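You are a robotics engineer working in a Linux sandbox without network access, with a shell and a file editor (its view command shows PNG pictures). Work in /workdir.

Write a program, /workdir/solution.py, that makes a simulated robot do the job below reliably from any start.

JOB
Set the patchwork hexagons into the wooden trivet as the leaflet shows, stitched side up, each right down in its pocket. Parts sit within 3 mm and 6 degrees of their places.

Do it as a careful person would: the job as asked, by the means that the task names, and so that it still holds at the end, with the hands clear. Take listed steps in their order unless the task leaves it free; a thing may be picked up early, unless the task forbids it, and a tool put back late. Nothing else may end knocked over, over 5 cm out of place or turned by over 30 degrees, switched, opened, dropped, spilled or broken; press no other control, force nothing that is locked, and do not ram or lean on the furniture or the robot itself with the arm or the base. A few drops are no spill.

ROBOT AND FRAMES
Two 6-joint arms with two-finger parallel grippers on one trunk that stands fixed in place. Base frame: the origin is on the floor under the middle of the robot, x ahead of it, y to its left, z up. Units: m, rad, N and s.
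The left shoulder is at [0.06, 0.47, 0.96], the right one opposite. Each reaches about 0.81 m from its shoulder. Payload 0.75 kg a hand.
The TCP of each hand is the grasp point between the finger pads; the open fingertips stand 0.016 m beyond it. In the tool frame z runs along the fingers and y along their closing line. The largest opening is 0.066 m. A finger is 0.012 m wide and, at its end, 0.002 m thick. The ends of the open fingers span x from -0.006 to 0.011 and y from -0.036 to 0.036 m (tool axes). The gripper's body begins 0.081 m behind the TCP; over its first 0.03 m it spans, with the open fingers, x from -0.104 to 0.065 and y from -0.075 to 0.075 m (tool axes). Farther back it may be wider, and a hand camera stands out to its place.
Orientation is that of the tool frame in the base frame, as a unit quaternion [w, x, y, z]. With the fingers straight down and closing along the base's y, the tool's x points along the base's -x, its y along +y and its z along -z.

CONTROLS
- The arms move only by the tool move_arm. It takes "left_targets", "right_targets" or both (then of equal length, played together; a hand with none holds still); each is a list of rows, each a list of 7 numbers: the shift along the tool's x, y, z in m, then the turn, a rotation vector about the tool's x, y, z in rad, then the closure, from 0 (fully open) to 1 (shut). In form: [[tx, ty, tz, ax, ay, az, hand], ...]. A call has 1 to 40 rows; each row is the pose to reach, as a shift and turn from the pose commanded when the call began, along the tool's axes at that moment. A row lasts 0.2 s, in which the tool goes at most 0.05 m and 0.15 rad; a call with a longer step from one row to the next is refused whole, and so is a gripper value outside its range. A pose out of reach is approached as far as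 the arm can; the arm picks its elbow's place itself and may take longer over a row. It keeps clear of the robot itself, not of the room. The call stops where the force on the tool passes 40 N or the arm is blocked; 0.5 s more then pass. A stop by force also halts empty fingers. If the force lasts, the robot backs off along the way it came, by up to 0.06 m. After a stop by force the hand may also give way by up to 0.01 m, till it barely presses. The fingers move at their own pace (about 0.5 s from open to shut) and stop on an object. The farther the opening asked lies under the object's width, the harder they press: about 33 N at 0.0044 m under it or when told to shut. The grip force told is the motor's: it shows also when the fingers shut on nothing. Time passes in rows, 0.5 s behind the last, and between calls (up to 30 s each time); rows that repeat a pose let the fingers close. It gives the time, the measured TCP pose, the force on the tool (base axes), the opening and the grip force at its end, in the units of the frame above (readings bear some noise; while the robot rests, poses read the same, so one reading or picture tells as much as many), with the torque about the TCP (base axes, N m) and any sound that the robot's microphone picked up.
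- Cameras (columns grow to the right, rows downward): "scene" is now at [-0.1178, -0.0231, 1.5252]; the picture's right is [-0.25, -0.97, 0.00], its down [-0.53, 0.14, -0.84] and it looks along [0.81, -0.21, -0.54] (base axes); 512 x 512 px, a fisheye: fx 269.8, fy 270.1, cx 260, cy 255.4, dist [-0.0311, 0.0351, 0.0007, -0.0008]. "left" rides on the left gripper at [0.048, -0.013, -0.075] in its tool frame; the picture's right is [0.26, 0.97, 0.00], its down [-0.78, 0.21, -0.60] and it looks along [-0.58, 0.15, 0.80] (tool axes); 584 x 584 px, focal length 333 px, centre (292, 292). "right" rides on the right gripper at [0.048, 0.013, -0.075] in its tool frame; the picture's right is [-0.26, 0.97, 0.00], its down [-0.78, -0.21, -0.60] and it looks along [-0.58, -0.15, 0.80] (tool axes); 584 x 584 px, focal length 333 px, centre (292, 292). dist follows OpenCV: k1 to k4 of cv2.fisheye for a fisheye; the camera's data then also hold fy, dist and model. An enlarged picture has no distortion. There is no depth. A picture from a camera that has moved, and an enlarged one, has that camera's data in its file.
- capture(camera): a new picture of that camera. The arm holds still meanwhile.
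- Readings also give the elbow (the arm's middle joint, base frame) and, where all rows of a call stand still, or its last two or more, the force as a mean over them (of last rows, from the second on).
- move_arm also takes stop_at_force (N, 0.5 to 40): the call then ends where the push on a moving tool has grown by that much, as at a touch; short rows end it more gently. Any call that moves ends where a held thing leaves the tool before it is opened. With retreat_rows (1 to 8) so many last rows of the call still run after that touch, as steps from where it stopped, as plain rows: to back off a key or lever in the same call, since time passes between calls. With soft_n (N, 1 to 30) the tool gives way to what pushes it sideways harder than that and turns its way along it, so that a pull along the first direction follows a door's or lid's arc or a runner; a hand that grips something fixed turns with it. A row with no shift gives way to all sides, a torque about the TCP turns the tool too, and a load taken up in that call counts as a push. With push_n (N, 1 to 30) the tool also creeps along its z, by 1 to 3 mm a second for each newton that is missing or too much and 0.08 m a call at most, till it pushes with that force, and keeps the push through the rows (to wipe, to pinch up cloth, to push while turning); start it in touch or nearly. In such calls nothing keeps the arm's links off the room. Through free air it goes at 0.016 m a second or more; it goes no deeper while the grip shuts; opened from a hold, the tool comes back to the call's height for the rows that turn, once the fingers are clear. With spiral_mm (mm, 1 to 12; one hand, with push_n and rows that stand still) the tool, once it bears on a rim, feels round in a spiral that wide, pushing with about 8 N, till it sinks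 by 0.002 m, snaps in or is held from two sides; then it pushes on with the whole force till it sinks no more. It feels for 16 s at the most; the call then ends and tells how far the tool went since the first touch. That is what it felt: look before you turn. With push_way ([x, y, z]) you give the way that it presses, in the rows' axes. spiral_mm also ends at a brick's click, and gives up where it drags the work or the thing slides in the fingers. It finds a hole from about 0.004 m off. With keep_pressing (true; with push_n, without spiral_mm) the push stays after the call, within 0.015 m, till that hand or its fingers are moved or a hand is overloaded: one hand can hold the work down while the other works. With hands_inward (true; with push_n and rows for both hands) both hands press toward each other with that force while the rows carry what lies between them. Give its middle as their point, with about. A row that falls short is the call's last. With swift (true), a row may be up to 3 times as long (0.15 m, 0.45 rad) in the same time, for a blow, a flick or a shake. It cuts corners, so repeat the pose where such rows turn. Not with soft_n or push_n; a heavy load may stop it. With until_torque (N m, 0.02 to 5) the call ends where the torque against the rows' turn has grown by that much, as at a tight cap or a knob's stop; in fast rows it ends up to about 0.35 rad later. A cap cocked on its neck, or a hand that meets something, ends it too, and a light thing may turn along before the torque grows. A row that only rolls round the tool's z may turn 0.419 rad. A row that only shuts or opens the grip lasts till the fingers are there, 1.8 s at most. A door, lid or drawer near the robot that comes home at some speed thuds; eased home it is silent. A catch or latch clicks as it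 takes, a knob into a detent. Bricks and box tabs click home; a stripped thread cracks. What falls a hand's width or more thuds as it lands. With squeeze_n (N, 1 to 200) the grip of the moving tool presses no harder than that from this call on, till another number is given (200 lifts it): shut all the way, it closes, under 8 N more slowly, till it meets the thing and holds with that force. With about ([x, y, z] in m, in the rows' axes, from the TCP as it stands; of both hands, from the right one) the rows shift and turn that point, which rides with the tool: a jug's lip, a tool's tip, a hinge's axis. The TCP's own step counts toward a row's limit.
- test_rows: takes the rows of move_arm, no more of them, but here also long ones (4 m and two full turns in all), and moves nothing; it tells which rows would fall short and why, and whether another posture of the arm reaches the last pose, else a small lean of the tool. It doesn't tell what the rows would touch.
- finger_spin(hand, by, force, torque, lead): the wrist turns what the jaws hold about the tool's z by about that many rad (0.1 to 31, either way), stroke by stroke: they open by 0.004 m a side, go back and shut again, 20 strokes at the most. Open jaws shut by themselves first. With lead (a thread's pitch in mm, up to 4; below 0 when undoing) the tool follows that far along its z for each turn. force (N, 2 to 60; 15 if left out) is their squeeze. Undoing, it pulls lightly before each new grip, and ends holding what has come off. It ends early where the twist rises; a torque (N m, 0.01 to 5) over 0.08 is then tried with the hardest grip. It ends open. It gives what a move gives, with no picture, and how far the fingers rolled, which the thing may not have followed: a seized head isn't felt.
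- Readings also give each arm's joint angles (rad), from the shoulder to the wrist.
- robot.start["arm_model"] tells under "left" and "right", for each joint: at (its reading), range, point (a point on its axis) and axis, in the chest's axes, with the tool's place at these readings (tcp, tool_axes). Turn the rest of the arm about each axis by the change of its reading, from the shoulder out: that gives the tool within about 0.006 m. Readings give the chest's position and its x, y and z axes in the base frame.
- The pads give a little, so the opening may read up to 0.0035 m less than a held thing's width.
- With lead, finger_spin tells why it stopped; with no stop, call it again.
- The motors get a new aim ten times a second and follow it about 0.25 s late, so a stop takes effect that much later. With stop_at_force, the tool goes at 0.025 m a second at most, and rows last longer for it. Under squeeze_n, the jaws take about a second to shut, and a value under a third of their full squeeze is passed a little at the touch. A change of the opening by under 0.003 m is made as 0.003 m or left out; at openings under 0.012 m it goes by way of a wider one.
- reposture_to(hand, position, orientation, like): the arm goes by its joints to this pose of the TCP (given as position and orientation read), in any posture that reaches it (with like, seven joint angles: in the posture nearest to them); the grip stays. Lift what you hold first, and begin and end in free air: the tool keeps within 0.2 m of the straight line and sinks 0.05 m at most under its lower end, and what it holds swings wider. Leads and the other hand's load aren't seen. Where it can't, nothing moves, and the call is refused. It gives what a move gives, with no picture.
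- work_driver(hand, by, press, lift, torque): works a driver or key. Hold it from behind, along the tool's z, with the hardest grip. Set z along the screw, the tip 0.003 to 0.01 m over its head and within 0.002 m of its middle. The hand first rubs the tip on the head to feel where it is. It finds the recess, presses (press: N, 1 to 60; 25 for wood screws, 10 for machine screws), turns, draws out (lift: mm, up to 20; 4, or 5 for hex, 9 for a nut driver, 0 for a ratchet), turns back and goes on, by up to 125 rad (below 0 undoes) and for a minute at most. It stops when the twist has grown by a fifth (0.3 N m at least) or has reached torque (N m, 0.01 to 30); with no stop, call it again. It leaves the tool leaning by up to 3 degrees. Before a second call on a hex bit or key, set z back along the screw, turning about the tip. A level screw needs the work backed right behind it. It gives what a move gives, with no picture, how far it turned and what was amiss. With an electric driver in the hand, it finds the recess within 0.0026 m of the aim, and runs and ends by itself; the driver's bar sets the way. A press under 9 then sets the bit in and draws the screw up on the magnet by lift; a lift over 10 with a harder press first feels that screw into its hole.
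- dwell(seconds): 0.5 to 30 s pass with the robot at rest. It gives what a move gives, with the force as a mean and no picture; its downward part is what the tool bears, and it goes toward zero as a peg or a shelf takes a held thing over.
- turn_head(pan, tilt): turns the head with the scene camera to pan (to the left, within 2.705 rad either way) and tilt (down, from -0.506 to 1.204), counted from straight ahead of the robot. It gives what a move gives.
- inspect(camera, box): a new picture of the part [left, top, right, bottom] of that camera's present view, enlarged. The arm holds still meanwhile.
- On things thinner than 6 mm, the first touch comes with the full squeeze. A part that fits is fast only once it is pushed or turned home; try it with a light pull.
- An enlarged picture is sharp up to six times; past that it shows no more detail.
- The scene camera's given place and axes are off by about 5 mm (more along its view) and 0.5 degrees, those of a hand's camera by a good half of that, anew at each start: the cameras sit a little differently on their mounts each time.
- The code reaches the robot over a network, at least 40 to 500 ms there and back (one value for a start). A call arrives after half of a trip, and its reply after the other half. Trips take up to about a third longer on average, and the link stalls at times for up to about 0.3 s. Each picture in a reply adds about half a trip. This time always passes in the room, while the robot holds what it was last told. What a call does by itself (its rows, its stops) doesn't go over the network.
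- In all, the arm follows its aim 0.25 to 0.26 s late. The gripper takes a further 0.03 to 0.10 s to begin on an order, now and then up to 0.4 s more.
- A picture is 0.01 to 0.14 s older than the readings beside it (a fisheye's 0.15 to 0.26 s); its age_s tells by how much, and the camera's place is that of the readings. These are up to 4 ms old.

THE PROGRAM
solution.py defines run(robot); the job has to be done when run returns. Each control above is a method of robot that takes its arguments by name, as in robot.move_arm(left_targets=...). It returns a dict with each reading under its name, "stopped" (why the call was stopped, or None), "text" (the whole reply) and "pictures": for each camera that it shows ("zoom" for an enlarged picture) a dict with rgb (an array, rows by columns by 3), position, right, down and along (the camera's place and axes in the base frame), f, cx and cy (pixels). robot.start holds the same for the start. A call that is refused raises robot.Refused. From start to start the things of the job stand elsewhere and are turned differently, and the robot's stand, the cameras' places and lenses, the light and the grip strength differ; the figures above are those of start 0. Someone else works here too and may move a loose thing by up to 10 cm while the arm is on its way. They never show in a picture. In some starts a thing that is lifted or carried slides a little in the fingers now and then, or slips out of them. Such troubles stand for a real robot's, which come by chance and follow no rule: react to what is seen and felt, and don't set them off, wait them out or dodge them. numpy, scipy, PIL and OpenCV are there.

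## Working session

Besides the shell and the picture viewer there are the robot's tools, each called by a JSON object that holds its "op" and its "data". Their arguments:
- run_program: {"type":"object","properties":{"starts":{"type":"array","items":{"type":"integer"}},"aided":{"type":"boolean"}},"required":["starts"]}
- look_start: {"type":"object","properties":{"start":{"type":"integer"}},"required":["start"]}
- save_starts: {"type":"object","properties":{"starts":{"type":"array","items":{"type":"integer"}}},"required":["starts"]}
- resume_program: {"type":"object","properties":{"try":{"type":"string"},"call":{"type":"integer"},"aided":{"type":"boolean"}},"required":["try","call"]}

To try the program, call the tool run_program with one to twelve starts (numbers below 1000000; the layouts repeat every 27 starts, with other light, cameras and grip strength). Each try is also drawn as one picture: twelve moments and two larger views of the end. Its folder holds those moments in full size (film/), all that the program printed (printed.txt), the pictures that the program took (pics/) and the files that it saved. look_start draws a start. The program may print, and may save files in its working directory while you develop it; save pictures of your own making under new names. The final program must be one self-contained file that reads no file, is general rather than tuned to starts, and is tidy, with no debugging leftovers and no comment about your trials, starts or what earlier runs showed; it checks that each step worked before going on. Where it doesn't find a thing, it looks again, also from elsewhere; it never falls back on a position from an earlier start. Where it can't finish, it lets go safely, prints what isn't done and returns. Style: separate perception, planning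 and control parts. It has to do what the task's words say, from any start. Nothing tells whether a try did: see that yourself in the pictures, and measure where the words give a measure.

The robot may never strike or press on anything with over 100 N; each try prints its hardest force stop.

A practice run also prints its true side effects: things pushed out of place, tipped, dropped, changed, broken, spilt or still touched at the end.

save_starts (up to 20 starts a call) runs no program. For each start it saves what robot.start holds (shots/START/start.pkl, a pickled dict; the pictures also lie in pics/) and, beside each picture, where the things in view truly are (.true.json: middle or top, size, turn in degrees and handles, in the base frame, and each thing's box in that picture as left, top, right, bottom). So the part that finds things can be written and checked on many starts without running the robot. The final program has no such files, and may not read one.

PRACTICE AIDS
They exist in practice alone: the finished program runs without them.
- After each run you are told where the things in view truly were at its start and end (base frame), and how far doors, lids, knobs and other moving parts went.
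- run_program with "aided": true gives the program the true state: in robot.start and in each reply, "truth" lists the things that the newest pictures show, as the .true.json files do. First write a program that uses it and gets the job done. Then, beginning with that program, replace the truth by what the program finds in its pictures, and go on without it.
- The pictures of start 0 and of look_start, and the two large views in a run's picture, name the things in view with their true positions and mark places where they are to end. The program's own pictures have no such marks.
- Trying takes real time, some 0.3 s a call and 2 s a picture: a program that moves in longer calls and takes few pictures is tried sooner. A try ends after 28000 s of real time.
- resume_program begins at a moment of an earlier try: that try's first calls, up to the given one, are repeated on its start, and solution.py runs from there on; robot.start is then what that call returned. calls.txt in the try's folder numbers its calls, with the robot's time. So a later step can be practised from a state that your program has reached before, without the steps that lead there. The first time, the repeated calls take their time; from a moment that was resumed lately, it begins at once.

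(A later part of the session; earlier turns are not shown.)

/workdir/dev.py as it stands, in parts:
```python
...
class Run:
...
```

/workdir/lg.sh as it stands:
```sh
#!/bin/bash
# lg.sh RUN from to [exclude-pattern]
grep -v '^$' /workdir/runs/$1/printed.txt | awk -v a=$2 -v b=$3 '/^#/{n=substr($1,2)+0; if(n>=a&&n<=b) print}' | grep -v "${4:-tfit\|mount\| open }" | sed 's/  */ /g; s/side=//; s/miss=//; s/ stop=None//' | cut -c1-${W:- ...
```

{"op": "run_program", "data": {"starts": [28,30,32,33,36,38,40,41,43,45,47,49]}}

```text
start 28: the program ran to its end; ended at 509 s after 340 calls; force stops 0; side effects: none; picture: runs/013_start28/film.png
truly, at the start (base frame, m): trivet base middle [0.576, -0.057, 0.756], turned -90.0 degrees; yellow hexagon middle [0.611, 0.13, 0.756], turned 118.0 degrees; yellow hexagon middle [0.694, 0.13, 0.756], turned 105.0 degrees; red hexagon middle [0.568, -0.329, 0.756], turned 122.0 degrees; red hexagon middle [0.723, -0.233, 0.756], turned -48.0 degrees; pink hexagon middle [0.651, -0.329, 0.756], turned 91.0 degrees; pink hexagon middle [0.527, 0.13, 0.756], turned 103.0 degrees; blue hexagon middle [0.66, 0.234, 0.756], turned -8.0 degrees; blue hexagon middle [0.384, -0.16, 0.754], turned 75.0 degrees; blue hexagon middle [0.407, 0.163, 0.756], turned 5.0 degrees; blue hexagon middle [0.526, -0.244, 0.756], turned 99.0 degrees; green hexagon middle [0.569, 0.215, 0.756], turned 138.0 degrees; green hexagon middle [0.464, -0.329, 0.756], turned 68.0 degrees; green hexagon middle [0.486, 0.215, 0.756], turned 127.0 degrees; green hexagon middle [0.61, -0.244, 0.756], turned 97.0 degrees; trivet parts board middle [0.568, -0.057, 0.744], turned -90.0 degrees
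truly, at the end (base frame, m): trivet base middle [0.577, -0.058, 0.756], turned -90.0 degrees; yellow hexagon middle [0.54, -0.057, 0.766], turned 90.0 degrees; yellow hexagon middle [0.589, -0.058, 0.766], turned 150.0 degrees; red hexagon middle [0.564, -0.101, 0.766], turned 149.0 degrees; red hexagon middle [0.564, -0.015, 0.766], turned -30.0 degrees; pink hexagon middle [0.639, -0.058, 0.766], turned 150.0 degrees; pink hexagon middle [0.489, -0.057, 0.766], turned 30.0 degrees; blue hexagon middle [0.515, -0.014, 0.766], turned -30.0 degrees; blue hexagon middle [0.614, -0.101, 0.766], turned 29.0 degrees; blue hexagon middle [0.615, -0.014, 0.766], turned -30.0 degrees; blue hexagon middle [0.514, -0.101, 0.766], turned 90.0 degrees; green hexagon middle [0.539, 0.029, 0.766], turned 150.0 degrees; green hexagon middle [0.538, -0.144, 0.766], turned 90.0 degrees; green hexagon middle [0.59, 0.029, 0.766], turned 90.0 degrees; green hexagon middle [0.589, -0.144, 0.766], turned 90.0 degrees

start 30: the program ran to its end; ended at 529 s after 380 calls; force stops 1, the hardest at 40 N; side effects: none; picture: runs/013_start30/film.png
truly, at the start (base frame, m): trivet base middle [0.47, 0.15, 0.756], turned -90.0 degrees; yellow hexagon middle [0.504, 0.337, 0.756], turned 118.0 degrees; yellow hexagon middle [0.587, 0.337, 0.756], turned 105.0 degrees; red hexagon middle [0.462, -0.122, 0.756], turned 123.0 degrees; red hexagon middle [0.611, -0.038, 0.756], turned 58.0 degrees; pink hexagon middle [0.559, -0.159, 0.756], turned 11.0 degrees; pink hexagon middle [0.42, 0.337, 0.756], turned 103.0 degrees; blue hexagon middle [0.545, 0.414, 0.756], turned 164.0 degrees; blue hexagon middle [0.284, -0.036, 0.755], turned 71.0 degrees;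 blue hexagon middle [0.337, 0.337, 0.756], turned 136.0 degrees; blue hexagon middle [0.42, -0.037, 0.756], turned 100.0 degrees; green hexagon middle [0.462, 0.422, 0.756], turned 138.0 degrees; green hexagon middle [0.434, -0.252, 0.749], turned -144.0 degrees; green hexagon middle [0.368, 0.441, 0.756], turned -178.0 degrees; green hexagon middle [0.504, -0.037, 0.756], turned 98.0 degrees; trivet parts board middle [0.462, 0.15, 0.744], turned -90.0 degrees
truly, at the end (base frame, m): trivet base middle [0.474, 0.148, 0.756], turned -91.0 degrees; yellow hexagon middle [0.486, 0.148, 0.766], turned 89.0 degrees; yellow hexagon middle [0.436, 0.149, 0.766], turned 89.0 degrees; red hexagon middle [0.46, 0.106, 0.766], turned 149.0 degrees; red hexagon middle [0.462, 0.192, 0.766], turned 29.0 degrees; pink hexagon middle [0.386, 0.15, 0.766], turned 29.0 degrees; pink hexagon middle [0.536, 0.147, 0.766], turned 89.0 degrees; blue hexagon middle [0.512, 0.191, 0.766], turned 149.0 degrees; blue hexagon middle [0.41, 0.107, 0.766], turned 29.0 degrees; blue hexagon middle [0.412, 0.193, 0.766], turned 149.0 degrees; blue hexagon middle [0.51, 0.105, 0.766], turned 89.0 degrees; green hexagon middle [0.488, 0.235, 0.766], turned 89.0 degrees; green hexagon middle [0.435, 0.062, 0.766], turned -91.0 degrees; green hexagon middle [0.437, 0.236, 0.766], turned 149.0 degrees; green hexagon middle [0.484, 0.062, 0.766], turned 89.0 degrees; red napkin middle [0.595, 0.574, 0.762], its own corners [[0.506, 0.659, 0.759], [0.505, 0.494, 0.744], [0.674, 0.493, 0.771], [0.67, 0.659, 0.779]], 42% lying open

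start 32: the program ran to its end; ended at 551 s after 324 calls; force stops 0; side effects: none; picture: runs/013_start32/film.png
truly, at the start (base frame, m): trivet base middle [0.57, 0.05, 0.756], turned -90.0 degrees; yellow hexagon middle [0.604, 0.237, 0.756], turned 118.0 degrees; yellow hexagon middle [0.687, 0.237, 0.756], turned 105.0 degrees; red hexagon middle [0.562, -0.222, 0.756], turned 123.0 degrees; red hexagon middle [0.676, -0.126, 0.756], turned -92.0 degrees; pink hexagon middle [0.657, -0.234, 0.756], turned -4.0 degrees; pink hexagon middle [0.52, 0.237, 0.756], turned 103.0 degrees; blue hexagon middle [0.645, 0.322, 0.756], turned 107.0 degrees; blue hexagon middle [0.389, -0.132, 0.756], turned 137.0 degrees; blue hexagon middle [0.437, 0.237, 0.756], turned 136.0 degrees; blue hexagon middle [0.52, -0.137, 0.756], turned 100.0 degrees; green hexagon middle [0.562, 0.322, 0.756], turned 138.0 degrees; green hexagon middle [0.448, -0.354, 0.749], turned 60.0 degrees; green hexagon middle [0.471, 0.329, 0.756], turned -5.0 degrees; green hexagon middle [0.604, -0.137, 0.756], turned 98.0 degrees; trivet parts board middle [0.562, 0.05, 0.744], turned -90.0 degrees
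truly, at the end (base frame, m): trivet base middle [0.572, 0.048, 0.756], turned -91.0 degrees; yellow hexagon middle [0.534, 0.049, 0.766], turned 89.0 degrees; yellow hexagon middle [0.584, 0.048, 0.766], turned 89.0 degrees; red hexagon middle [0.559, 0.006, 0.766], turned -151.0 degrees; red hexagon middle [0.56, 0.092, 0.766], turned -91.0 degrees; pink hexagon middle [0.484, 0.05, 0.766], turned 29.0 degrees; pink hexagon middle [0.635, 0.048, 0.766], turned 29.0 degrees; blue hexagon middle [0.51, 0.092, 0.766], turned 90.0 degrees; blue hexagon middle [0.61, 0.091, 0.766], turned 149.0 degrees; blue hexagon middle [0.609, 0.004, 0.766], turned 89.0 degrees; blue hexagon middle [0.509, 0.006, 0.766], turned 149.0 degrees; green hexagon middle [0.535, 0.136, 0.766], turned 150.0 degrees; green hexagon middle [0.583, -0.039, 0.766], turned 149.0 degrees; green hexagon middle [0.585, 0.135, 0.766], turned -31.0 degrees; green hexagon middle [0.534, -0.038, 0.766], turned 149.0 degrees

start 33: the program ran to its end; ended at 557 s after 366 calls; force stops 0; side effects: none; picture: runs/013_start33/film.png
truly, at the start (base frame, m): trivet base middle [0.525, 0.102, 0.756], turned -90.0 degrees; yellow hexagon middle [0.56, 0.288, 0.756], turned 118.0 degrees; yellow hexagon middle [0.643, 0.288, 0.756], turned 104.0 degrees; red hexagon middle [0.515, -0.17, 0.756], turned 122.0 degrees; red hexagon middle [0.641, -0.086, 0.756], turned 124.0 degrees; pink hexagon middle [0.601, -0.218, 0.756], turned -118.0 degrees; pink hexagon middle [0.476, 0.289, 0.756], turned 103.0 degrees; blue hexagon middle [0.601, 0.373, 0.756], turned 106.0 degrees; blue hexagon middle [0.39, -0.097, 0.756], turned 111.0 degrees; blue hexagon middle [0.382,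 0.285, 0.756], turned 59.0 degrees; blue hexagon middle [0.474, -0.085, 0.756], turned 99.0 degrees; green hexagon middle [0.518, 0.374, 0.756], turned 138.0 degrees; green hexagon middle [0.435, -0.298, 0.749], turned -11.0 degrees; green hexagon middle [0.435, 0.374, 0.756], turned 127.0 degrees; green hexagon middle [0.544, -0.076, 0.756], turned -102.0 degrees; trivet parts board middle [0.517, 0.102, 0.744], turned -90.0 degrees
truly, at the end (base frame, m): trivet base middle [0.533, 0.097, 0.756], turned -91.0 degrees; yellow hexagon middle [0.545, 0.097, 0.766], turned 89.0 degrees; yellow hexagon middle [0.496, 0.097, 0.766], turned 89.0 degrees; red hexagon middle [0.521, 0.14, 0.766], turned 149.0 degrees; red hexagon middle [0.52, 0.054, 0.766], turned 149.0 degrees; pink hexagon middle [0.445, 0.098, 0.766], turned -31.0 degrees; pink hexagon middle [0.596, 0.096, 0.766], turned 29.0 degrees; blue hexagon middle [0.571, 0.139, 0.766], turned 89.0 degrees; blue hexagon middle [0.469, 0.054, 0.766], turned 89.0 degrees; blue hexagon middle [0.57, 0.053, 0.766], turned 29.0 degrees; blue hexagon middle [0.471, 0.141, 0.766], turned 149.0 degrees; green hexagon middle [0.547, 0.183, 0.766], turned 89.0 degrees; green hexagon middle [0.544, 0.009, 0.766], turned 29.0 degrees; green hexagon middle [0.496, 0.184, 0.766], turned 89.0 degrees; green hexagon middle [0.494, 0.011, 0.766], turned -91.0 degrees; red napkin middle [0.645, 0.524, 0.762], its own corners [[0.556, 0.609, 0.759], [0.555, 0.444, 0.744], [0.724, 0.443, 0.771], [0.72, 0.609, 0.779]], 42% lying open

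start 36: the program ran to its end; ended at 593 s after 343 calls; force stops 0; side effects: none; picture: runs/013_start36/film.png
truly, at the start (base frame, m): trivet base middle [0.531, 0.096, 0.756], turned -90.0 degrees; yellow hexagon middle [0.566, 0.283, 0.756], turned 118.0 degrees; yellow hexagon middle [0.681, 0.303, 0.756], turned 73.0 degrees; red hexagon middle [0.522, -0.176, 0.756], turned 122.0 degrees; red hexagon middle [0.647, -0.092, 0.756], turned 124.0 degrees; pink hexagon middle [0.622, -0.21, 0.756], turned -26.0 degrees; pink hexagon middle [0.482, 0.283, 0.756], turned 103.0 degrees; blue hexagon middle [0.631, 0.379, 0.756], turned 178.0 degrees; blue hexagon middle [0.339, -0.054, 0.754], turned -73.0 degrees; blue hexagon middle [0.355, 0.325, 0.756], turned 38.0 degrees; blue hexagon middle [0.48, -0.091, 0.756], turned 99.0 degrees; green hexagon middle [0.524, 0.368, 0.756], turned 138.0 degrees; green hexagon middle [0.424, -0.231, 0.755], turned 139.0 degrees; green hexagon middle [0.424, 0.419, 0.756], turned -83.0 degrees; green hexagon middle [0.564, -0.091, 0.756], turned 97.0 degrees; trivet parts board middle [0.523, 0.096, 0.744], turned -90.0 degrees
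truly, at the end (base frame, m): trivet base middle [0.53, 0.095, 0.756], turned -90.0 degrees; yellow hexagon middle [0.542, 0.095, 0.766], turned 90.0 degrees; yellow hexagon middle [0.492, 0.095, 0.766], turned 90.0 degrees; red hexagon middle [0.517, 0.051, 0.766], turned 150.0 degrees; red hexagon middle [0.518, 0.138, 0.766], turned 150.0 degrees; pink hexagon middle [0.443, 0.095, 0.766], turned 30.0 degrees; pink hexagon middle [0.592, 0.094, 0.766], turned 90.0 degrees; blue hexagon middle [0.568, 0.138, 0.766], turned 150.0 degrees; blue hexagon middle [0.568, 0.051, 0.766], turned -30.0 degrees; blue hexagon middle [0.467, 0.138, 0.766], turned 30.0 degrees; blue hexagon middle [0.467, 0.051, 0.766], turned 90.0 degrees; green hexagon middle [0.542, 0.181, 0.766], turned 150.0 degrees; green hexagon middle [0.492, 0.008, 0.766], turned 150.0 degrees; green hexagon middle [0.492, 0.182, 0.766], turned -150.0 degrees; green hexagon middle [0.543, 0.008, 0.766], turned 150.0 degrees; red napkin middle [0.645, 0.524, 0.762], its own corners [[0.556, 0.609, 0.759], [0.555, 0.444, 0.744], [0.724, 0.443, 0.771], [0.72, 0.609, 0.779]], 42% lying open

start 38: the program ran to its end; ended at 594 s after 361 calls; force stops 0; side effects: none; picture: runs/013_start38/film.png
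truly, at the start (base frame, m): trivet base middle [0.52, 0.1, 0.756], turned -90.0 degrees; yellow hexagon middle [0.554, 0.287, 0.756], turned 118.0 degrees; yellow hexagon middle [0.637, 0.287, 0.756], turned 105.0 degrees; red hexagon middle [0.512, -0.172, 0.756], turned 123.0 degrees; red hexagon middle [0.637, -0.087, 0.756], turned 124.0 degrees; pink hexagon middle [0.619, -0.225, 0.755], turned -167.0 degrees; pink hexagon middle [0.47, 0.287, 0.756], turned 103.0 degrees; blue hexagon middle [0.595, 0.372, 0.756], turned 107.0 degrees; blue hexagon middle [0.339, -0.08, 0.756], turned -14.0 degrees; blue hexagon middle [0.344, 0.278, 0.756], turned -15.0 degrees; blue hexagon middle [0.47, -0.087, 0.756], turned 100.0 degrees; green hexagon middle [0.512, 0.372, 0.756], turned 138.0 degrees; green hexagon middle [0.419, -0.23, 0.754], turned 9.0 degrees; green hexagon middle [0.413, 0.389, 0.756], turned -124.0 degrees; green hexagon middle [0.554, -0.087, 0.756], turned 98.0 degrees; trivet parts board middle [0.512, 0.1, 0.744], turned -90.0 degrees
truly, at the end (base frame, m): trivet base middle [0.526, 0.099, 0.756], turned -92.0 degrees; yellow hexagon middle [0.537, 0.099, 0.766], turned 88.0 degrees; yellow hexagon middle [0.487, 0.101, 0.766], turned 88.0 degrees; red hexagon middle [0.511, 0.057, 0.766], turned 148.0 degrees; red hexagon middle [0.514, 0.143, 0.766], turned 148.0 degrees; pink hexagon middle [0.438, 0.102, 0.766], turned -91.0 degrees; pink hexagon middle [0.587, 0.097, 0.766], turned 89.0 degrees; blue hexagon middle [0.563, 0.142, 0.766], turned 88.0 degrees; blue hexagon middle [0.562, 0.055, 0.766], turned 29.0 degrees; blue hexagon middle [0.463, 0.144, 0.766], turned -32.0 degrees; blue hexagon middle [0.461, 0.058, 0.766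], turned 88.0 degrees; green hexagon middle [0.54, 0.185, 0.766], turned 89.0 degrees; green hexagon middle [0.536, 0.012, 0.766], turned 89.0 degrees; green hexagon middle [0.49, 0.187, 0.766], turned -152.0 degrees; green hexagon middle [0.485, 0.014, 0.766], turned 89.0 degrees; red napkin middle [0.645, 0.524, 0.762], its own corners [[0.556, 0.609, 0.759], [0.555, 0.444, 0.744], [0.724, 0.443, 0.771], [0.72, 0.609, 0.779]], 42% lying open

start 40: the program ran to its end; ended at 506 s after 363 calls; force stops 0; side effects: none; picture: runs/013_start40/film.png
truly, at the start (base frame, m): trivet base middle [0.524, 0.084, 0.756], turned -91.0 degrees; yellow hexagon middle [0.56, 0.271, 0.756], turned 117.0 degrees; yellow hexagon middle [0.643, 0.27, 0.756], turned 104.0 degrees; red hexagon middle [0.512, -0.188, 0.756], turned 122.0 degrees; red hexagon middle [0.63, -0.089, 0.756], turned -162.0 degrees; pink hexagon middle [0.582, -0.206, 0.756], turned 89.0 degrees; pink hexagon middle [0.476, 0.272, 0.756], turned 102.0 degrees; blue hexagon middle [0.603, 0.355, 0.756], turned 106.0 degrees; blue hexagon middle [0.388, -0.101, 0.756], turned 144.0 degrees; blue hexagon middle [0.377, 0.292, 0.756], turned -98.0 degrees; blue hexagon middle [0.471, -0.102, 0.756], turned 99.0 degrees; green hexagon middle [0.51, 0.445, 0.749], turned 4.0 degrees; green hexagon middle [0.426, -0.232, 0.756], turned 24.0 degrees; green hexagon middle [0.432, 0.411, 0.755], turned -34.0 degrees; green hexagon middle [0.555, -0.103, 0.756], turned 97.0 degrees; trivet parts board middle [0.516, 0.084, 0.744], turned -91.0 degrees
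truly, at the end (base frame, m): trivet base middle [0.527, 0.082, 0.756], turned -92.0 degrees; yellow hexagon middle [0.539, 0.081, 0.766], turned 87.0 degrees; yellow hexagon middle [0.489, 0.084, 0.766], turned 88.0 degrees; red hexagon middle [0.512, 0.04, 0.766], turned 147.0 degrees; red hexagon middle [0.516, 0.126, 0.766], turned -152.0 degrees; pink hexagon middle [0.439, 0.086, 0.766], turned 147.0 degrees; pink hexagon middle [0.589, 0.079, 0.766], turned 27.0 degrees; blue hexagon middle [0.566, 0.124, 0.766], turned 87.0 degrees; blue hexagon middle [0.466, 0.128, 0.766], turned 148.0 degrees; blue hexagon middle [0.562, 0.037, 0.766], turned -152.0 degrees; blue hexagon middle [0.462, 0.041, 0.766], turned 147.0 degrees; green hexagon middle [0.543, 0.168, 0.766], turned -32.0 degrees; green hexagon middle [0.535, -0.005, 0.766], turned 28.0 degrees; green hexagon middle [0.492, 0.17, 0.766], turned -93.0 degrees; green hexagon middle [0.485, -0.003, 0.766], turned 88.0 degrees; red napkin middle [0.645, 0.524, 0.762], its own corners [[0.556, 0.609, 0.759], [0.555, 0.443, 0.744], [0.724, 0.443, 0.771], [0.72, 0.609, 0.779]], 42% lying open

start 41: the program ran to its end; ended at 569 s after 323 calls; force stops 0; side effects: none; picture: runs/013_start41/film.png
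truly, at the start (base frame, m): trivet base middle [0.52, 0.05, 0.756], turned -90.0 degrees; yellow hexagon middle [0.554, 0.237, 0.756], turned 118.0 degrees; yellow hexagon middle [0.637, 0.237, 0.756], turned 105.0 degrees; red hexagon middle [0.512, -0.222, 0.756], turned 123.0 degrees; red hexagon middle [0.637, -0.137, 0.756], turned 124.0 degrees; pink hexagon middle [0.595, -0.222, 0.756], turned 91.0 degrees; pink hexagon middle [0.47, 0.237, 0.756], turned 103.0 degrees; blue hexagon middle [0.595, 0.322, 0.756], turned 107.0 degrees; blue hexagon middle [0.387, -0.137, 0.756], turned 145.0 degrees; blue hexagon middle [0.387, 0.237, 0.756], turned 136.0 degrees; blue hexagon middle [0.47, -0.137, 0.756], turned 100.0 degrees; green hexagon middle [0.512, 0.322, 0.756], turned 138.0 degrees; green hexagon middle [0.488, -0.352, 0.749], turned -21.0 degrees; green hexagon middle [0.429, 0.322, 0.756], turned 127.0 degrees; green hexagon middle [0.545, -0.129, 0.756], turned 61.0 degrees; trivet parts board middle [0.512, 0.05, 0.744], turned -90.0 degrees
truly, at the end (base frame, m): trivet base middle [0.525, 0.048, 0.756], turned -90.0 degrees; yellow hexagon middle [0.537, 0.048, 0.766], turned 90.0 degrees; yellow hexagon middle [0.487, 0.049, 0.766], turned 28.0 degrees; red hexagon middle [0.513, 0.092, 0.766], turned -150.0 degrees; red hexagon middle [0.512, 0.005, 0.766], turned 150.0 degrees; pink hexagon middle [0.438, 0.049, 0.766], turned 149.0 degrees; pink hexagon middle [0.587, 0.048, 0.766], turned 30.0 degrees; blue hexagon middle [0.562, 0.005, 0.766], turned 29.0 degrees; blue hexagon middle [0.462, 0.005, 0.766], turned 150.0 degrees; blue hexagon middle [0.562, 0.092, 0.766], turned 90.0 degrees; blue hexagon middle [0.462, 0.092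, 0.766], turned 150.0 degrees; green hexagon middle [0.539, 0.135, 0.766], turned 149.0 degrees; green hexagon middle [0.487, -0.038, 0.766], turned -30.0 degrees; green hexagon middle [0.488, 0.135, 0.766], turned 89.0 degrees; green hexagon middle [0.536, -0.039, 0.766], turned 89.0 degrees; red napkin middle [0.645, 0.474, 0.762], its own corners [[0.556, 0.559, 0.759], [0.555, 0.394, 0.744], [0.724, 0.393, 0.771], [0.72, 0.559, 0.779]], 42% lying open

start 43: the program ran to its end; ended at 444 s after 327 calls; force stops 0; side effects: none; picture: runs/013_start43/film.png
truly, at the start (base frame, m): trivet base middle [0.47, 0.05, 0.756], turned -90.0 degrees; yellow hexagon middle [0.504, 0.237, 0.756], turned 118.0 degrees; yellow hexagon middle [0.587, 0.237, 0.756], turned 105.0 degrees; red hexagon middle [0.462, -0.222, 0.756], turned 123.0 degrees; red hexagon middle [0.587, -0.137, 0.756], turned 124.0 degrees; pink hexagon middle [0.61, -0.316, 0.749], turned -150.0 degrees; pink hexagon middle [0.42, 0.237, 0.756], turned 103.0 degrees; blue hexagon middle [0.551, 0.346, 0.756], turned -82.0 degrees; blue hexagon middle [0.337, -0.137, 0.756], turned 145.0 degrees; blue hexagon middle [0.304, 0.261, 0.756], turned 87.0 degrees; blue hexagon middle [0.42, -0.137, 0.756], turned 100.0 degrees; green hexagon middle [0.462, 0.322, 0.756], turned 138.0 degrees; green hexagon middle [0.459, -0.316, 0.749], turned 64.0 degrees; green hexagon middle [0.379, 0.322, 0.756], turned 127.0 degrees; green hexagon middle [0.504, -0.137, 0.756], turned 98.0 degrees; trivet parts board middle [0.462, 0.05, 0.744], turned -90.0 degrees
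truly, at the end (base frame, m): trivet base middle [0.478, 0.052, 0.756], turned -89.0 degrees; yellow hexagon middle [0.44, 0.052, 0.766], turned 91.0 degrees; yellow hexagon middle [0.49, 0.052, 0.766], turned 90.0 degrees; red hexagon middle [0.465, 0.095, 0.766], turned 151.0 degrees; red hexagon middle [0.466, 0.009, 0.766], turned 150.0 degrees; pink hexagon middle [0.39, 0.051, 0.766], turned -90.0 degrees; pink hexagon middle [0.54, 0.053, 0.766], turned 31.0 degrees; blue hexagon middle [0.515, 0.009, 0.766], turned -149.0 degrees; blue hexagon middle [0.415, 0.008, 0.766], turned 151.0 degrees; blue hexagon middle [0.515, 0.096, 0.766], turned 91.0 degrees; blue hexagon middle [0.414, 0.095, 0.766], turned 91.0 degrees; green hexagon middle [0.489, 0.139, 0.766], turned 151.0 degrees; green hexagon middle [0.441, -0.035, 0.766], turned 90.0 degrees; green hexagon middle [0.439, 0.138, 0.766], turned 151.0 degrees; green hexagon middle [0.491, -0.034, 0.766], turned 91.0 degrees; red napkin middle [0.595, 0.474, 0.762], its own corners [[0.506, 0.559, 0.759], [0.505, 0.394, 0.744], [0.674, 0.394, 0.771], [0.67, 0.559, 0.779]], 42% lying open

start 45: the program ran to its end; ended at 990 s after 587 calls; force stops 0; side effects: none; picture: runs/013_start45/film.png
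truly, at the start (base frame, m): trivet base middle [0.47, 0.1, 0.756], turned -90.0 degrees; yellow hexagon middle [0.504, 0.287, 0.756], turned 118.0 degrees; yellow hexagon middle [0.62, 0.315, 0.756], turned -99.0 degrees; red hexagon middle [0.462, -0.172, 0.756], turned 123.0 degrees; red hexagon middle [0.587, -0.087, 0.756], turned 124.0 degrees; pink hexagon middle [0.536, -0.196, 0.756], turned 89.0 degrees; pink hexagon middle [0.42, 0.287, 0.756], turned 103.0 degrees; blue hexagon middle [0.551, 0.389, 0.756], turned 107.0 degrees; blue hexagon middle [0.308, -0.093, 0.756], turned -147.0 degrees; blue hexagon middle [0.3, 0.283, 0.756], turned -39.0 degrees; blue hexagon middle [0.424, -0.072, 0.756], turned -117.0 degrees; green hexagon middle [0.457, 0.412, 0.756], turned -14.0 degrees; green hexagon middle [0.365, -0.2, 0.756], turned 101.0 degrees; green hexagon middle [0.328, 0.381, 0.756], turned 133.0 degrees; green hexagon middle [0.504, -0.087, 0.756], turned 98.0 degrees; trivet parts board middle [0.462, 0.1, 0.744], turned -90.0 degrees
truly, at the end (base frame, m): trivet base middle [0.47, 0.101, 0.756], turned -90.0 degrees; yellow hexagon middle [0.482, 0.101, 0.766], turned 90.0 degrees; yellow hexagon middle [0.432, 0.101, 0.766], turned -90.0 degrees; red hexagon middle [0.457, 0.144, 0.766], turned 150.0 degrees; red hexagon middle [0.457, 0.058, 0.766], turned 150.0 degrees; pink hexagon middle [0.382, 0.101, 0.766], turned 150.0 degrees; pink hexagon middle [0.532, 0.101, 0.766], turned 90.0 degrees; blue hexagon middle [0.551, 0.389, 0.756], turned 107.0 degrees; blue hexagon middle [0.308, -0.093, 0.756], turned -147.0 degrees; blue hexagon middle [0.3, 0.283, 0.756], turned -39.0 degrees; blue hexagon middle [0.507, 0.057,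 0.766], turned -90.0 degrees; green hexagon middle [0.457, 0.412, 0.756], turned -14.0 degrees; green hexagon middle [0.365, -0.2, 0.756], turned 101.0 degrees; green hexagon middle [0.328, 0.381, 0.756], turned 133.0 degrees; green hexagon middle [0.504, -0.087, 0.756], turned 98.0 degrees; red napkin middle [0.595, 0.524, 0.762], its own corners [[0.506, 0.609, 0.759], [0.505, 0.444, 0.744], [0.674, 0.443, 0.771], [0.67, 0.609, 0.779]], 42% lying open

start 47: the program ran to its end; ended at 478 s after 310 calls; force stops 0; side effects: none; picture: runs/013_start47/film.png
truly, at the start (base frame, m): trivet base middle [0.52, 0.0, 0.756], turned -90.0 degrees; yellow hexagon middle [0.554, 0.187, 0.756], turned 118.0 degrees; yellow hexagon middle [0.637, 0.187, 0.756], turned 105.0 degrees; red hexagon middle [0.512, -0.272, 0.756], turned 123.0 degrees; red hexagon middle [0.646, -0.182, 0.756], turned 16.0 degrees; pink hexagon middle [0.613, -0.298, 0.756], turned -126.0 degrees; pink hexagon middle [0.468, 0.207, 0.756], turned -177.0 degrees; blue hexagon middle [0.595, 0.272, 0.756], turned 107.0 degrees; blue hexagon middle [0.387, -0.187, 0.756], turned 145.0 degrees; blue hexagon middle [0.394, 0.171, 0.756], turned -74.0 degrees; blue hexagon middle [0.47, -0.187, 0.756], turned 100.0 degrees; green hexagon middle [0.498, 0.316, 0.756], turned 148.0 degrees; green hexagon middle [0.415, -0.265, 0.756], turned 169.0 degrees; green hexagon middle [0.414, 0.287, 0.756], turned -155.0 degrees; green hexagon middle [0.554, -0.187, 0.756], turned 98.0 degrees; trivet parts board middle [0.512, 0.0, 0.744], turned -90.0 degrees
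truly, at the end (base frame, m): trivet base middle [0.527, -0.001, 0.756], turned -90.0 degrees; yellow hexagon middle [0.538, -0.001, 0.766], turned 90.0 degrees; yellow hexagon middle [0.488, -0.001, 0.766], turned 90.0 degrees; red hexagon middle [0.514, 0.042, 0.766], turned 150.0 degrees; red hexagon middle [0.514, -0.044, 0.766], turned 30.0 degrees; pink hexagon middle [0.438, -0.001, 0.766], turned -90.0 degrees; pink hexagon middle [0.589, -0.001, 0.766], turned 150.0 degrees; blue hexagon middle [0.463, 0.043, 0.766], turned 90.0 degrees; blue hexagon middle [0.463, -0.044, 0.766], turned 150.0 degrees; blue hexagon middle [0.564, 0.043, 0.766], turned -90.0 degrees; blue hexagon middle [0.564, -0.044, 0.766], turned 150.0 degrees; green hexagon middle [0.539, 0.086, 0.766], turned 150.0 degrees; green hexagon middle [0.488, -0.088, 0.766], turned 150.0 degrees; green hexagon middle [0.489, 0.086, 0.766], turned -150.0 degrees; green hexagon middle [0.539, -0.088, 0.766], turned 90.0 degrees

start 49: the program ran to its end; ended at 463 s after 333 calls; force stops 0; side effects: none; picture: runs/013_start49/film.png
truly, at the start (base frame, m): trivet base middle [0.47, 0.133, 0.756], turned -88.0 degrees; yellow hexagon middle [0.499, 0.321, 0.756], turned 120.0 degrees; yellow hexagon middle [0.582, 0.323, 0.756], turned 106.0 degrees; red hexagon middle [0.47, -0.139, 0.756], turned 124.0 degrees; red hexagon middle [0.592, -0.051, 0.756], turned 126.0 degrees; pink hexagon middle [0.558, -0.183, 0.756], turned -14.0 degrees; pink hexagon middle [0.415, 0.319, 0.756], turned 105.0 degrees; blue hexagon middle [0.538, 0.407, 0.756], turned 108.0 degrees; blue hexagon middle [0.289, -0.072, 0.754], turned -11.0 degrees; blue hexagon middle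 [0.302, 0.308, 0.756], turned -31.0 degrees; blue hexagon middle [0.425, -0.055, 0.756], turned 101.0 degrees; green hexagon middle [0.455, 0.405, 0.756], turned 139.0 degrees; green hexagon middle [0.415, -0.254, 0.749], turned 165.0 degrees; green hexagon middle [0.372, 0.403, 0.756], turned 129.0 degrees; green hexagon middle [0.509, -0.053, 0.756], turned 99.0 degrees; trivet parts board middle [0.462, 0.133, 0.744], turned -88.0 degrees
truly, at the end (base frame, m): trivet base middle [0.471, 0.135, 0.756], turned -89.0 degrees; yellow hexagon middle [0.432, 0.134, 0.766], turned 92.0 degrees; yellow hexagon middle [0.482, 0.135, 0.766], turned 91.0 degrees; red hexagon middle [0.457, 0.178, 0.766], turned 151.0 degrees; red hexagon middle [0.459, 0.092, 0.766], turned 151.0 degrees; pink hexagon middle [0.383, 0.132, 0.766], turned 31.0 degrees; pink hexagon middle [0.532, 0.136, 0.766], turned 91.0 degrees; blue hexagon middle [0.509, 0.092, 0.766], turned 91.0 degrees; blue hexagon middle [0.507, 0.179, 0.766], turned 31.0 degrees; blue hexagon middle [0.406, 0.177, 0.766], turned -28.0 degrees; blue hexagon middle [0.408, 0.09, 0.766], turned 91.0 degrees; green hexagon middle [0.481, 0.222, 0.766], turned 91.0 degrees; green hexagon middle [0.485, 0.048, 0.766], turned -149.0 degrees; green hexagon middle [0.43, 0.221, 0.766], turned 91.0 degrees; green hexagon middle [0.434, 0.047, 0.766], turned 91.0 degrees; red napkin middle [0.595, 0.574, 0.762], its own corners [[0.506, 0.659, 0.759], [0.505, 0.494, 0.744], [0.674, 0.493, 0.771], [0.67, 0.659, 0.779]], 42% lying open
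```

```bash
cd /workdir; for r in runs/013_*; do f=$r/printed.txt; echo $r $(for t in PRESS ASKEW UNSEAT REGRIP NOPIECE NOTRIVET STOP REFUSED SOUND " set " PLAN; do echo -n "$t:$(grep -c "$t" $f) "; done) $(grep -h "one" $f | grep -v "^#" | cut -c1-60); done; ./lg.sh 013_start45 78 112 | cut -c1-140
```

```text
runs/013_start28 PRESS:1 ASKEW:0 UNSEAT:0 REGRIP:2 NOPIECE:0 NOTRIVET:0 STOP:1 REFUSED:0 SOUND:0 set :42 PLAN:17 Done: all hexagons sit in their pockets.
runs/013_start30 PRESS:0 ASKEW:0 UNSEAT:0 REGRIP:6 NOPIECE:0 NOTRIVET:0 STOP:2 REFUSED:0 SOUND:0 set :44 PLAN:19 Done: all hexagons sit in their pockets.
runs/013_start32 PRESS:0 ASKEW:0 UNSEAT:0 REGRIP:0 NOPIECE:0 NOTRIVET:0 STOP:0 REFUSED:0 SOUND:0 set :44 PLAN:16 Done: all hexagons sit in their pockets.
runs/013_start33 PRESS:0 ASKEW:0 UNSEAT:0 REGRIP:0 NOPIECE:0 NOTRIVET:0 STOP:0 REFUSED:0 SOUND:0 set :55 PLAN:18 Done: all hexagons sit in their pockets.
runs/013_start36 PRESS:0 ASKEW:0 UNSEAT:0 REGRIP:1 NOPIECE:1 NOTRIVET:0 STOP:0 REFUSED:0 SOUND:0 set :44 PLAN:17 Done: all hexagons sit in their pockets.
runs/013_start38 PRESS:0 ASKEW:0 UNSEAT:0 REGRIP:3 NOPIECE:0 NOTRIVET:0 STOP:0 REFUSED:0 SOUND:0 set :49 PLAN:18 Done: all hexagons sit in their pockets.
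runs/013_start40 PRESS:0 ASKEW:0 UNSEAT:0 REGRIP:3 NOPIECE:0 NOTRIVET:0 STOP:1 REFUSED:0 SOUND:0 set :45 PLAN:18 Done: all hexagons sit in their pockets.
runs/013_start41 PRESS:0 ASKEW:0 UNSEAT:0 REGRIP:1 NOPIECE:0 NOTRIVET:0 STOP:0 REFUSED:0 SOUND:0 set :48 PLAN:14 Done: all hexagons sit in their pockets.
runs/013_start43 PRESS:0 ASKEW:0 UNSEAT:0 REGRIP:1 NOPIECE:1 NOTRIVET:0 STOP:0 REFUSED:0 SOUND:0 set :46 PLAN:15 Done: all hexagons sit in their pockets.
runs/013_start45 PRESS:0 ASKEW:0 UNSEAT:0 REGRIP:0 NOPIECE:0 NOTRIVET:0 STOP:54 REFUSED:3 SOUND:0 set :24 PLAN:76 Not done. Hexagons not set: blue, blue, blue, green, green,
runs/013_start47 PRESS:0 ASKEW:0 UNSEAT:0 REGRIP:1 NOPIECE:0 NOTRIVET:0 STOP:0 REFUSED:0 SOUND:0 set :44 PLAN:14 Done: all hexagons sit in their pockets.
runs/013_start49 PRESS:0 ASKEW:0 UNSEAT:0 REGRIP:0 NOPIECE:0 NOTRIVET:1 STOP:2 REFUSED:0 SOUND:0 set :47 PLAN:15 Done: all hexagons sit in their pockets.
#78 SEATED pocket=(1, -1) [ 0.3 -0.7 -0.1 | -0.0 -0.0 -0.4] sc=0.7384 free=[ 0.4 -0.5 -1.5 | -0.0 0.2 -0.1]
#78 swing r t=304.2
#80 check worst=0.6089 low=0.4701
#80 survey tv=[0.459 0.102] yaw=-0.1 q=0.744 p=b1.38 b1.32~ b1.23~ g1.31~ g1.29 g1.21 g1.13~ spots=230
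#80 PLAN left lean=33.0 pocket=(1, 1) cost=0.2951 at=[ 0.309 -0.092 0.765] col=blue
#80 swing l t=308.7
#81 piece d=[ 2.6 -4.7 -0.4 | 1.2 0.4 3.1] sc=0.864 st=0.9833
#81 swing l t=311.9
#81 PLAN left lean=33.0 pocket=(1, 1) cost=0.2951 at=[ 0.312 -0.097 0.765] col=blue
#81 swing l t=314.9
#82 piece d=[ 6.2 7.0 -3.1 | 1.0 3.0 2.8] sc=0.85 st=0.9911
#82 STOP text=t: 316.9 left_position: [0.304, -0.0825, 0.8073] left_orientation: [0.056, 0.935, -0.226, 0.267] left_contact_force: [-5.3, 11
#82 move l n=4 err=[ -3.3 -2.4 19.7 | -0.2 -0.6 -0.8] o=0.0659
#82 move l n=3 err=[ 6.5 0.6 -3.2 | -0.4 0.5 1.0] o=0.0659
#82 swing l t=321.9
#84 check worst=0.6178 low=0.462
#84 survey tv=[0.459 0.102] yaw=-0.1 q=0.7418 p=b1.36 b1.29~ b1.21~ g1.31 g1.30~ g1.23 g1.14~ spots=230
#84 PLAN left lean=33.0 pocket=(1, 1) cost=0.2951 at=[ 0.309 -0.092 0.765] col=blue
#84 swing l t=326.4
#85 piece d=[ 2.9 -4.9 -0.4 | 1.6 0.8 3.0] sc=0.8622 st=0.9869
#85 swing l t=329.6
#85 PLAN left lean=33.0 pocket=(1, 1) cost=0.2951 at=[ 0.312 -0.097 0.765] col=blue
#85 swing l t=332.6
#86 piece d=[ 5.9 7.2 -4.0 | 0.2 1.1 2.7] sc=0.8371 st=0.9916
#86 STOP text=t: 334.4 left_position: [0.3038, -0.0825, 0.8109] left_orientation: [0.057, 0.931, -0.228, 0.278] left_contact_force: [-2.4, 8
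#86 move l n=4 err=[ -2.7 -3.2 25.7 | -0.3 -0.6 -1.1] o=0.0659
#86 swing l t=337.4
#88 check worst=0.6213 low=0.4673
#88 survey tv=[0.459 0.102] yaw=-0.2 q=0.7427 p=b1.35 b1.30~ b1.21~ g1.30~ g1.29 g1.23 g1.14~ spots=229
#88 PLAN left lean=33.0 pocket=(1, 1) cost=0.2951 at=[ 0.309 -0.092 0.765] col=blue
#88 swing l t=341.8
#89 piece d=[ 2.7 -4.8 -0.1 | 1.5 0.8 3.1] sc=0.8532 st=0.9851
#89 swing l t=345.1
#89 PLAN left lean=33.0 pocket=(1, 1) cost=0.2951 at=[ 0.312 -0.097 0.765] col=blue
#89 swing l t=348.1
#90 piece d=[ 5.9 7.1 -3.5 | -0.3 3.1 2.2] sc=0.8497 st=0.9876
#90 STOP text=t: 350.0 left_position: [0.3052, -0.0818, 0.8061] left_orientation: [0.066, 0.937, -0.223, 0.26] left_contact_force: [-4.2, 9.
#90 move l n=4 err=[ -2.5 -3.0 19.7 | -0.3 0.0 -0.3] o=0.0659
#90 move l n=3 err=[ 6.1 2.1 -0.9 | -0.7 0.0 1.0] o=0.0659
#90 swing l t=354.9
#92 check worst=0.615 low=0.4659
#92 survey tv=[0.459 0.102] yaw=-0.2 q=0.746 p=b1.36 b1.24~ b1.21~ g1.31~ g1.28 g1.23 g1.14~ spots=230
#92 PLAN left lean=33.0 pocket=(1, 1) cost=0.2951 at=[ 0.31 -0.092 0.765] col=blue
#92 swing l t=359.7
#93 piece d=[ 8.0 2.2 -3.4 | 1.8 1.9 -1.7] sc=0.8831 st=0.9882
#93 STOP text=t: 361.6 left_position: [0.3032, -0.0819, 0.8054] left_orientation: [0.055, 0.937, -0.225, 0.26] left_contact_force: [-4.2, 11
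#93 move l n=4 err=[ -4.2 -2.4 19.3 | -0.2 -0.2 -0.4] o=0.0659
#93 move l n=3 err=[ 7.9 1.3 -2.1 | -0.5 0.0 0.8] o=0.0659
#93 swing l t=366.6
#95 check worst=0.6034 low=0.4643
#95 survey tv=[0.459 0.102] yaw=-0.2 q=0.7417 p=b1.36 b1.33~ b1.20~ g1.31 g1.30~ g1.23 g1.14~ spots=230
#95 PLAN left lean=33.0 pocket=(1, 1) cost=0.2951 at=[ 0.309 -0.092 0.765] col=blue
#95 swing l t=371.3
#96 piece d=[ 9.0 2.2 -3.5 | 1.5 1.3 4.9] sc=0.8775 st=0.9863
#96 STOP text=t: 373.2 left_position: [0.3053, -0.0817, 0.8067] left_orientation: [0.056, 0.936, -0.227, 0.264] left_contact_force: [-3.4, 1
#96 move l n=4 err=[ -1.9 -1.4 19.9 | 0.1 -0.2 -0.7] o=0.0659
#96 move l n=3 err=[ 4.8 1.1 -0.0 | -0.8 0.1 1.4] o=0.0659
#96 swing l t=378.2
#98 check worst=0.5928 low=0.4698
#98 survey tv=[0.459 0.102] yaw=-0.1 q=0.7452 p=b1.36 b1.26~ b1.25~ g1.29~ g1.28 g1.22 g1.14~ spots=230
#98 PLAN left lean=33.0 pocket=(1, 1) cost=0.2951 at=[ 0.31 -0.092 0.765] col=blue
#98 swing l t=382.9
#99 piece d=[ 7.9 2.3 -3.5 | 1.6 1.7 -2.4] sc=0.8818 st=0.9894
#99 STOP text=t: 384.9 left_position: [0.3022, -0.0818, 0.8057] left_orientation: [0.057, 0.937, -0.225, 0.26] left_contact_force: [-4.3, 9.
#99 move l n=4 err=[ -4.6 -1.6 18.1 | -0.1 0.0 -0.4] o=0.0659
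#99 move l n=3 err=[ 7.2 0.1 1.5 | -0.7 -0.2 0.5] o=0.0659
#99 swing l t=389.9
#101 check worst=0.6113 low=0.4723
#101 survey tv=[0.459 0.102] yaw=-0.2 q=0.7385 p=b1.36 b1.29~ b1.24~ g1.30 g1.30~ g1.23 g1.14~ spots=230
#101 PLAN left lean=33.0 pocket=(1, 1) cost=0.2951 at=[ 0.309 -0.092 0.765] col=blue
#101 REFUSED
#102 piece d=[ 8.4 2.3 -3.4 | 1.6 1.5 0.4] sc=0.8852 st=0.9885
#102 STOP text=t: 401.2 left_position: [0.3015, -0.0846, 0.8065] left_orientation: [0.059, 0.935, -0.228, 0.263] left_contact_force: [-4.5, 
#102 move l n=4 err=[ -5.1 -4.9 20.3 | -0.3 -0.2 -0.9] o=0.0659
#102 move l n=3 err=[ 9.0 1.9 -2.5 | -0.4 0.1 1.4] o=0.0659
#102 swing l t=406.1
#104 check worst=0.5944 low=0.4681
#104 survey tv=[0.459 0.102] yaw=-0.2 q=0.7397 p=b1.37 b1.30~ b1.22~ g1.30~ g1.28 g1.23 g1.14~ spots=229
#104 PLAN left lean=33.0 pocket=(1, 1) cost=0.2951 at=[ 0.309 -0.092 0.765] col=blue
#104 swing l t=410.6
#105 piece d=[ 2.7 -4.3 -0.7 | -0.5 1.6 3.1] sc=0.8942 st=0.9881
#105 swing l t=413.9
#105 PLAN left lean=33.0 pocket=(1, 1) cost=0.2951 at=[ 0.312 -0.096 0.765] col=blue
#105 swing l t=416.9
#106 piece d=[ 6.4 6.4 -3.2 | 2.6 1.9 2.6] sc=0.8933 st=0.9836
#106 STOP text=t: 418.9 left_position: [0.3039, -0.0808, 0.8062] left_orientation: [0.055, 0.937, -0.224, 0.263] left_contact_force: [-3.7, 
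#106 move l n=4 err=[ -3.0 -0.2 19.0 | 0.1 0.0 -0.4] o=0.0659
#106 move l n=3 err=[ 4.8 -0.9 -2.0 | -0.6 -0.2 0.5] o=0.0659
#106 swing l t=423.8
#108 check worst=0.5977 low=0.4775
#108 survey tv=[0.459 0.102] yaw=-0.2 q=0.7401 p=b1.35 b1.30~ b1.23~ g1.30~ g1.29 g1.21 g1.14~ spots=229
#108 PLAN left lean=33.0 pocket=(1, 1) cost=0.2951 at=[ 0.309 -0.092 0.765] col=blue
#108 swing l t=428.3
#109 piece d=[ 2.8 -4.5 -0.4 | 1.2 0.5 3.4] sc=0.8581 st=0.9862
#109 swing l t=431.5
#109 PLAN left lean=33.0 pocket=(1, 1) cost=0.2951 at=[ 0.312 -0.097 0.765] col=blue
#109 swing l t=434.5
#110 piece d=[ 5.8 7.1 -3.7 | 0.5 2.2 2.4] sc=0.8501 st=0.9886
#110 STOP text=t: 436.3 left_position: [0.3035, -0.0819, 0.8094] left_orientation: [0.057, 0.932, -0.228, 0.274] left_contact_force: [-4.0, 
#110 move l n=4 err=[ -2.8 -2.3 23.4 | -0.1 -0.6 -0.8] o=0.0659
#110 move l n=3 err=[ 5.1 0.1 -1.8 | -1.0 0.4 1.3] o=0.0659
#110 swing l t=441.2
#112 check worst=0.6074 low=0.4688
#112 survey tv=[0.459 0.102] yaw=-0.2 q=0.7455 p=b1.36 b1.29~ b1.22~ g1.30~ g1.29 g1.22 g1.15~ spots=229
#112 PLAN left lean=33.0 pocket=(-1, -1) cost=0.2951 at=[ 0.309 -0.092 0.765] col=blue
#112 swing l t=445.7
```

```bash
cd /workdir; grep -h -B8 -A8 STOP runs/013_start30/printed.txt | grep -v "^$\|tfit" | sed 's/  */ /g' | cut -c1-230
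```

```text
#75 survey tv=[0.465 0.146] yaw=0.1 q=0.7626 p=b1.39 b1.37 b1.22~ g1.33~ g1.29 g1.28 g1.24 spots=196
#75 PLAN side=left lean=33.0 pocket=(-1, -1) cost=0.297 at=[ 0.293 -0.042 0.765] col=blue
#75 swing side=l stop=None t=278.6
#76 piece d=[ -2.7 -0.4 -1.0 | -2.7 -12.6 5.9] sc=0.8856 st=0.9814
#76 swing side=l stop=None t=281.4
#76 PLAN side=left lean=33.0 pocket=(1, 1) cost=0.3222 at=[ 0.29 -0.042 0.765] col=blue
#76 swing side=l stop=None t=284.3
#77 piece d=[ -4.2 12.1 -13.1 | -2.8 1.5 2.3] sc=0.842 st=0.9843
#77 STOP text=t: 285.5 left_position: [0.2767, -0.0355, 0.837] left_orientation: [0.068, 0.837, -0.402, 0.364] left_contact_force: [0.1, -0.1, 4.5] left_wrist_torque: [0.32, 0.23, -0.06] left_opening: 0.0659 left_finger_force: 0.1
#77 move side=l n=5 err=[ 9.1 -13.9 54.9 | 1.6 -1.6 -1.9] o=0.0659
#77 swing side=l stop=None t=288.3
#79 check worst=0.5682 low=0.4636
#79 survey tv=[0.465 0.146] yaw=0.1 q=0.7615 p=b1.39 b1.37 b1.23~ g1.32~ g1.30 g1.29 g1.23 spots=196
#79 PLAN side=left lean=33.0 pocket=(-1, -1) cost=0.297 at=[ 0.293 -0.041 0.765] col=blue
#79 swing side=l stop=None t=292.0
#80 piece d=[ -2.8 -0.9 -0.8 | -2.9 -12.8 7.3] sc=0.8808 st=0.9812
#80 swing side=l stop=None t=294.7
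--
#85 move side=r n=4 err=[ -2.4 -0.8 -1.7 | -0.2 0.2 0.3] o=0.0452
#86 held slip=[ 0.0 0.0 0.2 | 0.1 -0.5 0.0] sc=0.7806 st=0.9722 heel=[ 0.1 -1.1 -5.9]
#86 set miss=[ -2.7 -1.0 10.0 | -0.1 -0.5 0.4] sight=[ -7.6 4.6 -0.3 | 0.0 0.7 -1.3]
#86 move side=r n=12 err=[ -0.4 -1.1 -0.7 | -0.0 0.1 -0.1] o=0.0452
#87 held slip=[ -0.0 -0.1 -0.3 | 0.8 0.8 -0.1] sc=0.799 st=0.9758 heel=[ 0.2 -1.1 -5.6]
#87 set miss=[ -0.3 -0.4 1.6 | 0.6 1.1 -0.6] sight=[ -7.5 4.1 0.3 | 0.1 0.4 -1.0]
#87 STOP text=t: 323.4 left_position: [0.282, 0.5904, 1.0007] left_orientation: [0.002, -0.244, 0.97, 0.001] left_contact_force: [1.2, 1.2, 0.1] left_mean force: [1.8, 0.37, -0.11] left_wrist_torque: [-0.01, 0.08, 0.0] left_openin
#87 open o=0.0491
#87 move side=r n=4 err=[ 3.2 3.9 17.6 | 1.5 -1.0 -0.3] o=0.0659
#88 SEATED pocket=(-1, -1) miss=[ -0.5 -0.1 -0.0 | -0.0 -0.0 -1.0] sc=0.7058 free=[ -0.6 -0.0 -1.8 | -4.8 0.7 -0.7]
#88 swing side=r stop=None t=328.7
#90 check worst=0.4914 low=0.4631
#90 survey tv=[0.466 0.146] yaw=0.3 q=0.7619 p=b1.38 b1.37 g1.33~ g1.30 g1.29 g1.25 spots=208
#90 PLAN side=left lean=33.0 pocket=(1, 1) cost=0.3073 at=[0.55 0.407 0.765] col=blue
```

```bash
cd /workdir; export OMP_NUM_THREADS=1; cat > d9.py <<'E'
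from dev import *
pre=sys.argv[1]
for run in sorted(glob.glob(f'runs/{pre}_*')):
    R=Run(run[5:]); k=0
    for i,(n,t,d) in enumerate(R.D):
        if t=='STOP':
            k+=1
            if k>2: continue
            c=R.D[i-1][2]; r=c['reply']; side=[x for x in c['kw'] if 'targets' in x][0].split('_')[0]
            print(run[5:],n,'call',c['n'],side,'|',r['stopped'],'|',r[side+'_position'],r[side+'_contact_force'],r[side+'_joint angles'],r[side+'_opening'],{k:v for k,v in r.items() if not k.startswith(('left','right','chest','head')) and k not in('t','text','stopped')})
E
python d9.py 013 | cut -c1-700
```

```text
013_start28 6 call 17 left | stopped in row 7 (left hand): the held thing left the tool; the commanded pose is now the measured one | [0.5295, -0.0459, 0.7947] [-0.4, 2.2, 0.9] [0.899, 1.087, 0.0, 0.82, -0.417, 0.611, -2.51] 0.0112 {'stopped in row 7 (left hand)': 'the held thing left the tool; the commanded pose is now the measured one'}
013_start30 77 call 205 left | None | [0.2767, -0.0355, 0.837] [0.1, -0.1, 4.5] [1.325, 0.571, 0.0, 1.723, -1.157, 0.499, -1.758] 0.0659 {}
013_start30 87 call 230 right | stopped in row 3 (right hand): the force on the tool passed its limit at 40 N (the readings are from after the stop); the commanded pose is now the measured one | [0.4062, 0.0983, 0.7866] [2.7, 3.5, 0.4] [0.923, 1.07, 0.0, 0.833, 0.476, 0.819, 2.271] 0.0491 {'stops so far': '1, the hardest at 40 N', 'stopped in row 3 (right hand)': 'the force on the tool passed its limit at 40 N (the readings are from after the stop); the commanded pose is now the measured one'}
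013_start40 5 call 15 left | stopped in row 14 (left hand): the held thing left the tool; the commanded pose is now the measured one | [0.5202, 0.0885, 0.8214] [1.0, -1.4, 0.0] [0.559, 0.855, 0.0, 1.105, 0.503, 0.969, 1.874] 0.0388 {'stopped in row 14 (left hand)': 'the held thing left the tool; the commanded pose is now the measured one'}
013_start45 34 call 82 right | None | [0.32, -0.0241, 0.791] [0.2, 0.3, 2.0] [1.211, 0.693, 0.0, 1.546, -0.642, 0.813, -1.475] 0.0451 {}
013_start45 34 call 83 right | None | [0.32, -0.0243, 0.7906] [-0.3, 0.2, 0.7] [1.211, 0.693, 0.0, 1.546, -0.642, 0.813, -1.475] 0.0451 {}
013_start49 38 call 91 right | None | [0.3018, -0.0012, 0.8058] [0.2, 0.1, 0.8] [1.271, 0.67, 0.0, 1.548, -0.705, 0.789, -1.457] 0.0452 {}
013_start49 38 call 92 right | None | [0.3016, -0.0013, 0.8048] [1.1, 0.2, 1.8] [1.271, 0.672, 0.0, 1.548, -0.707, 0.789, -1.456] 0.0452 {}
```

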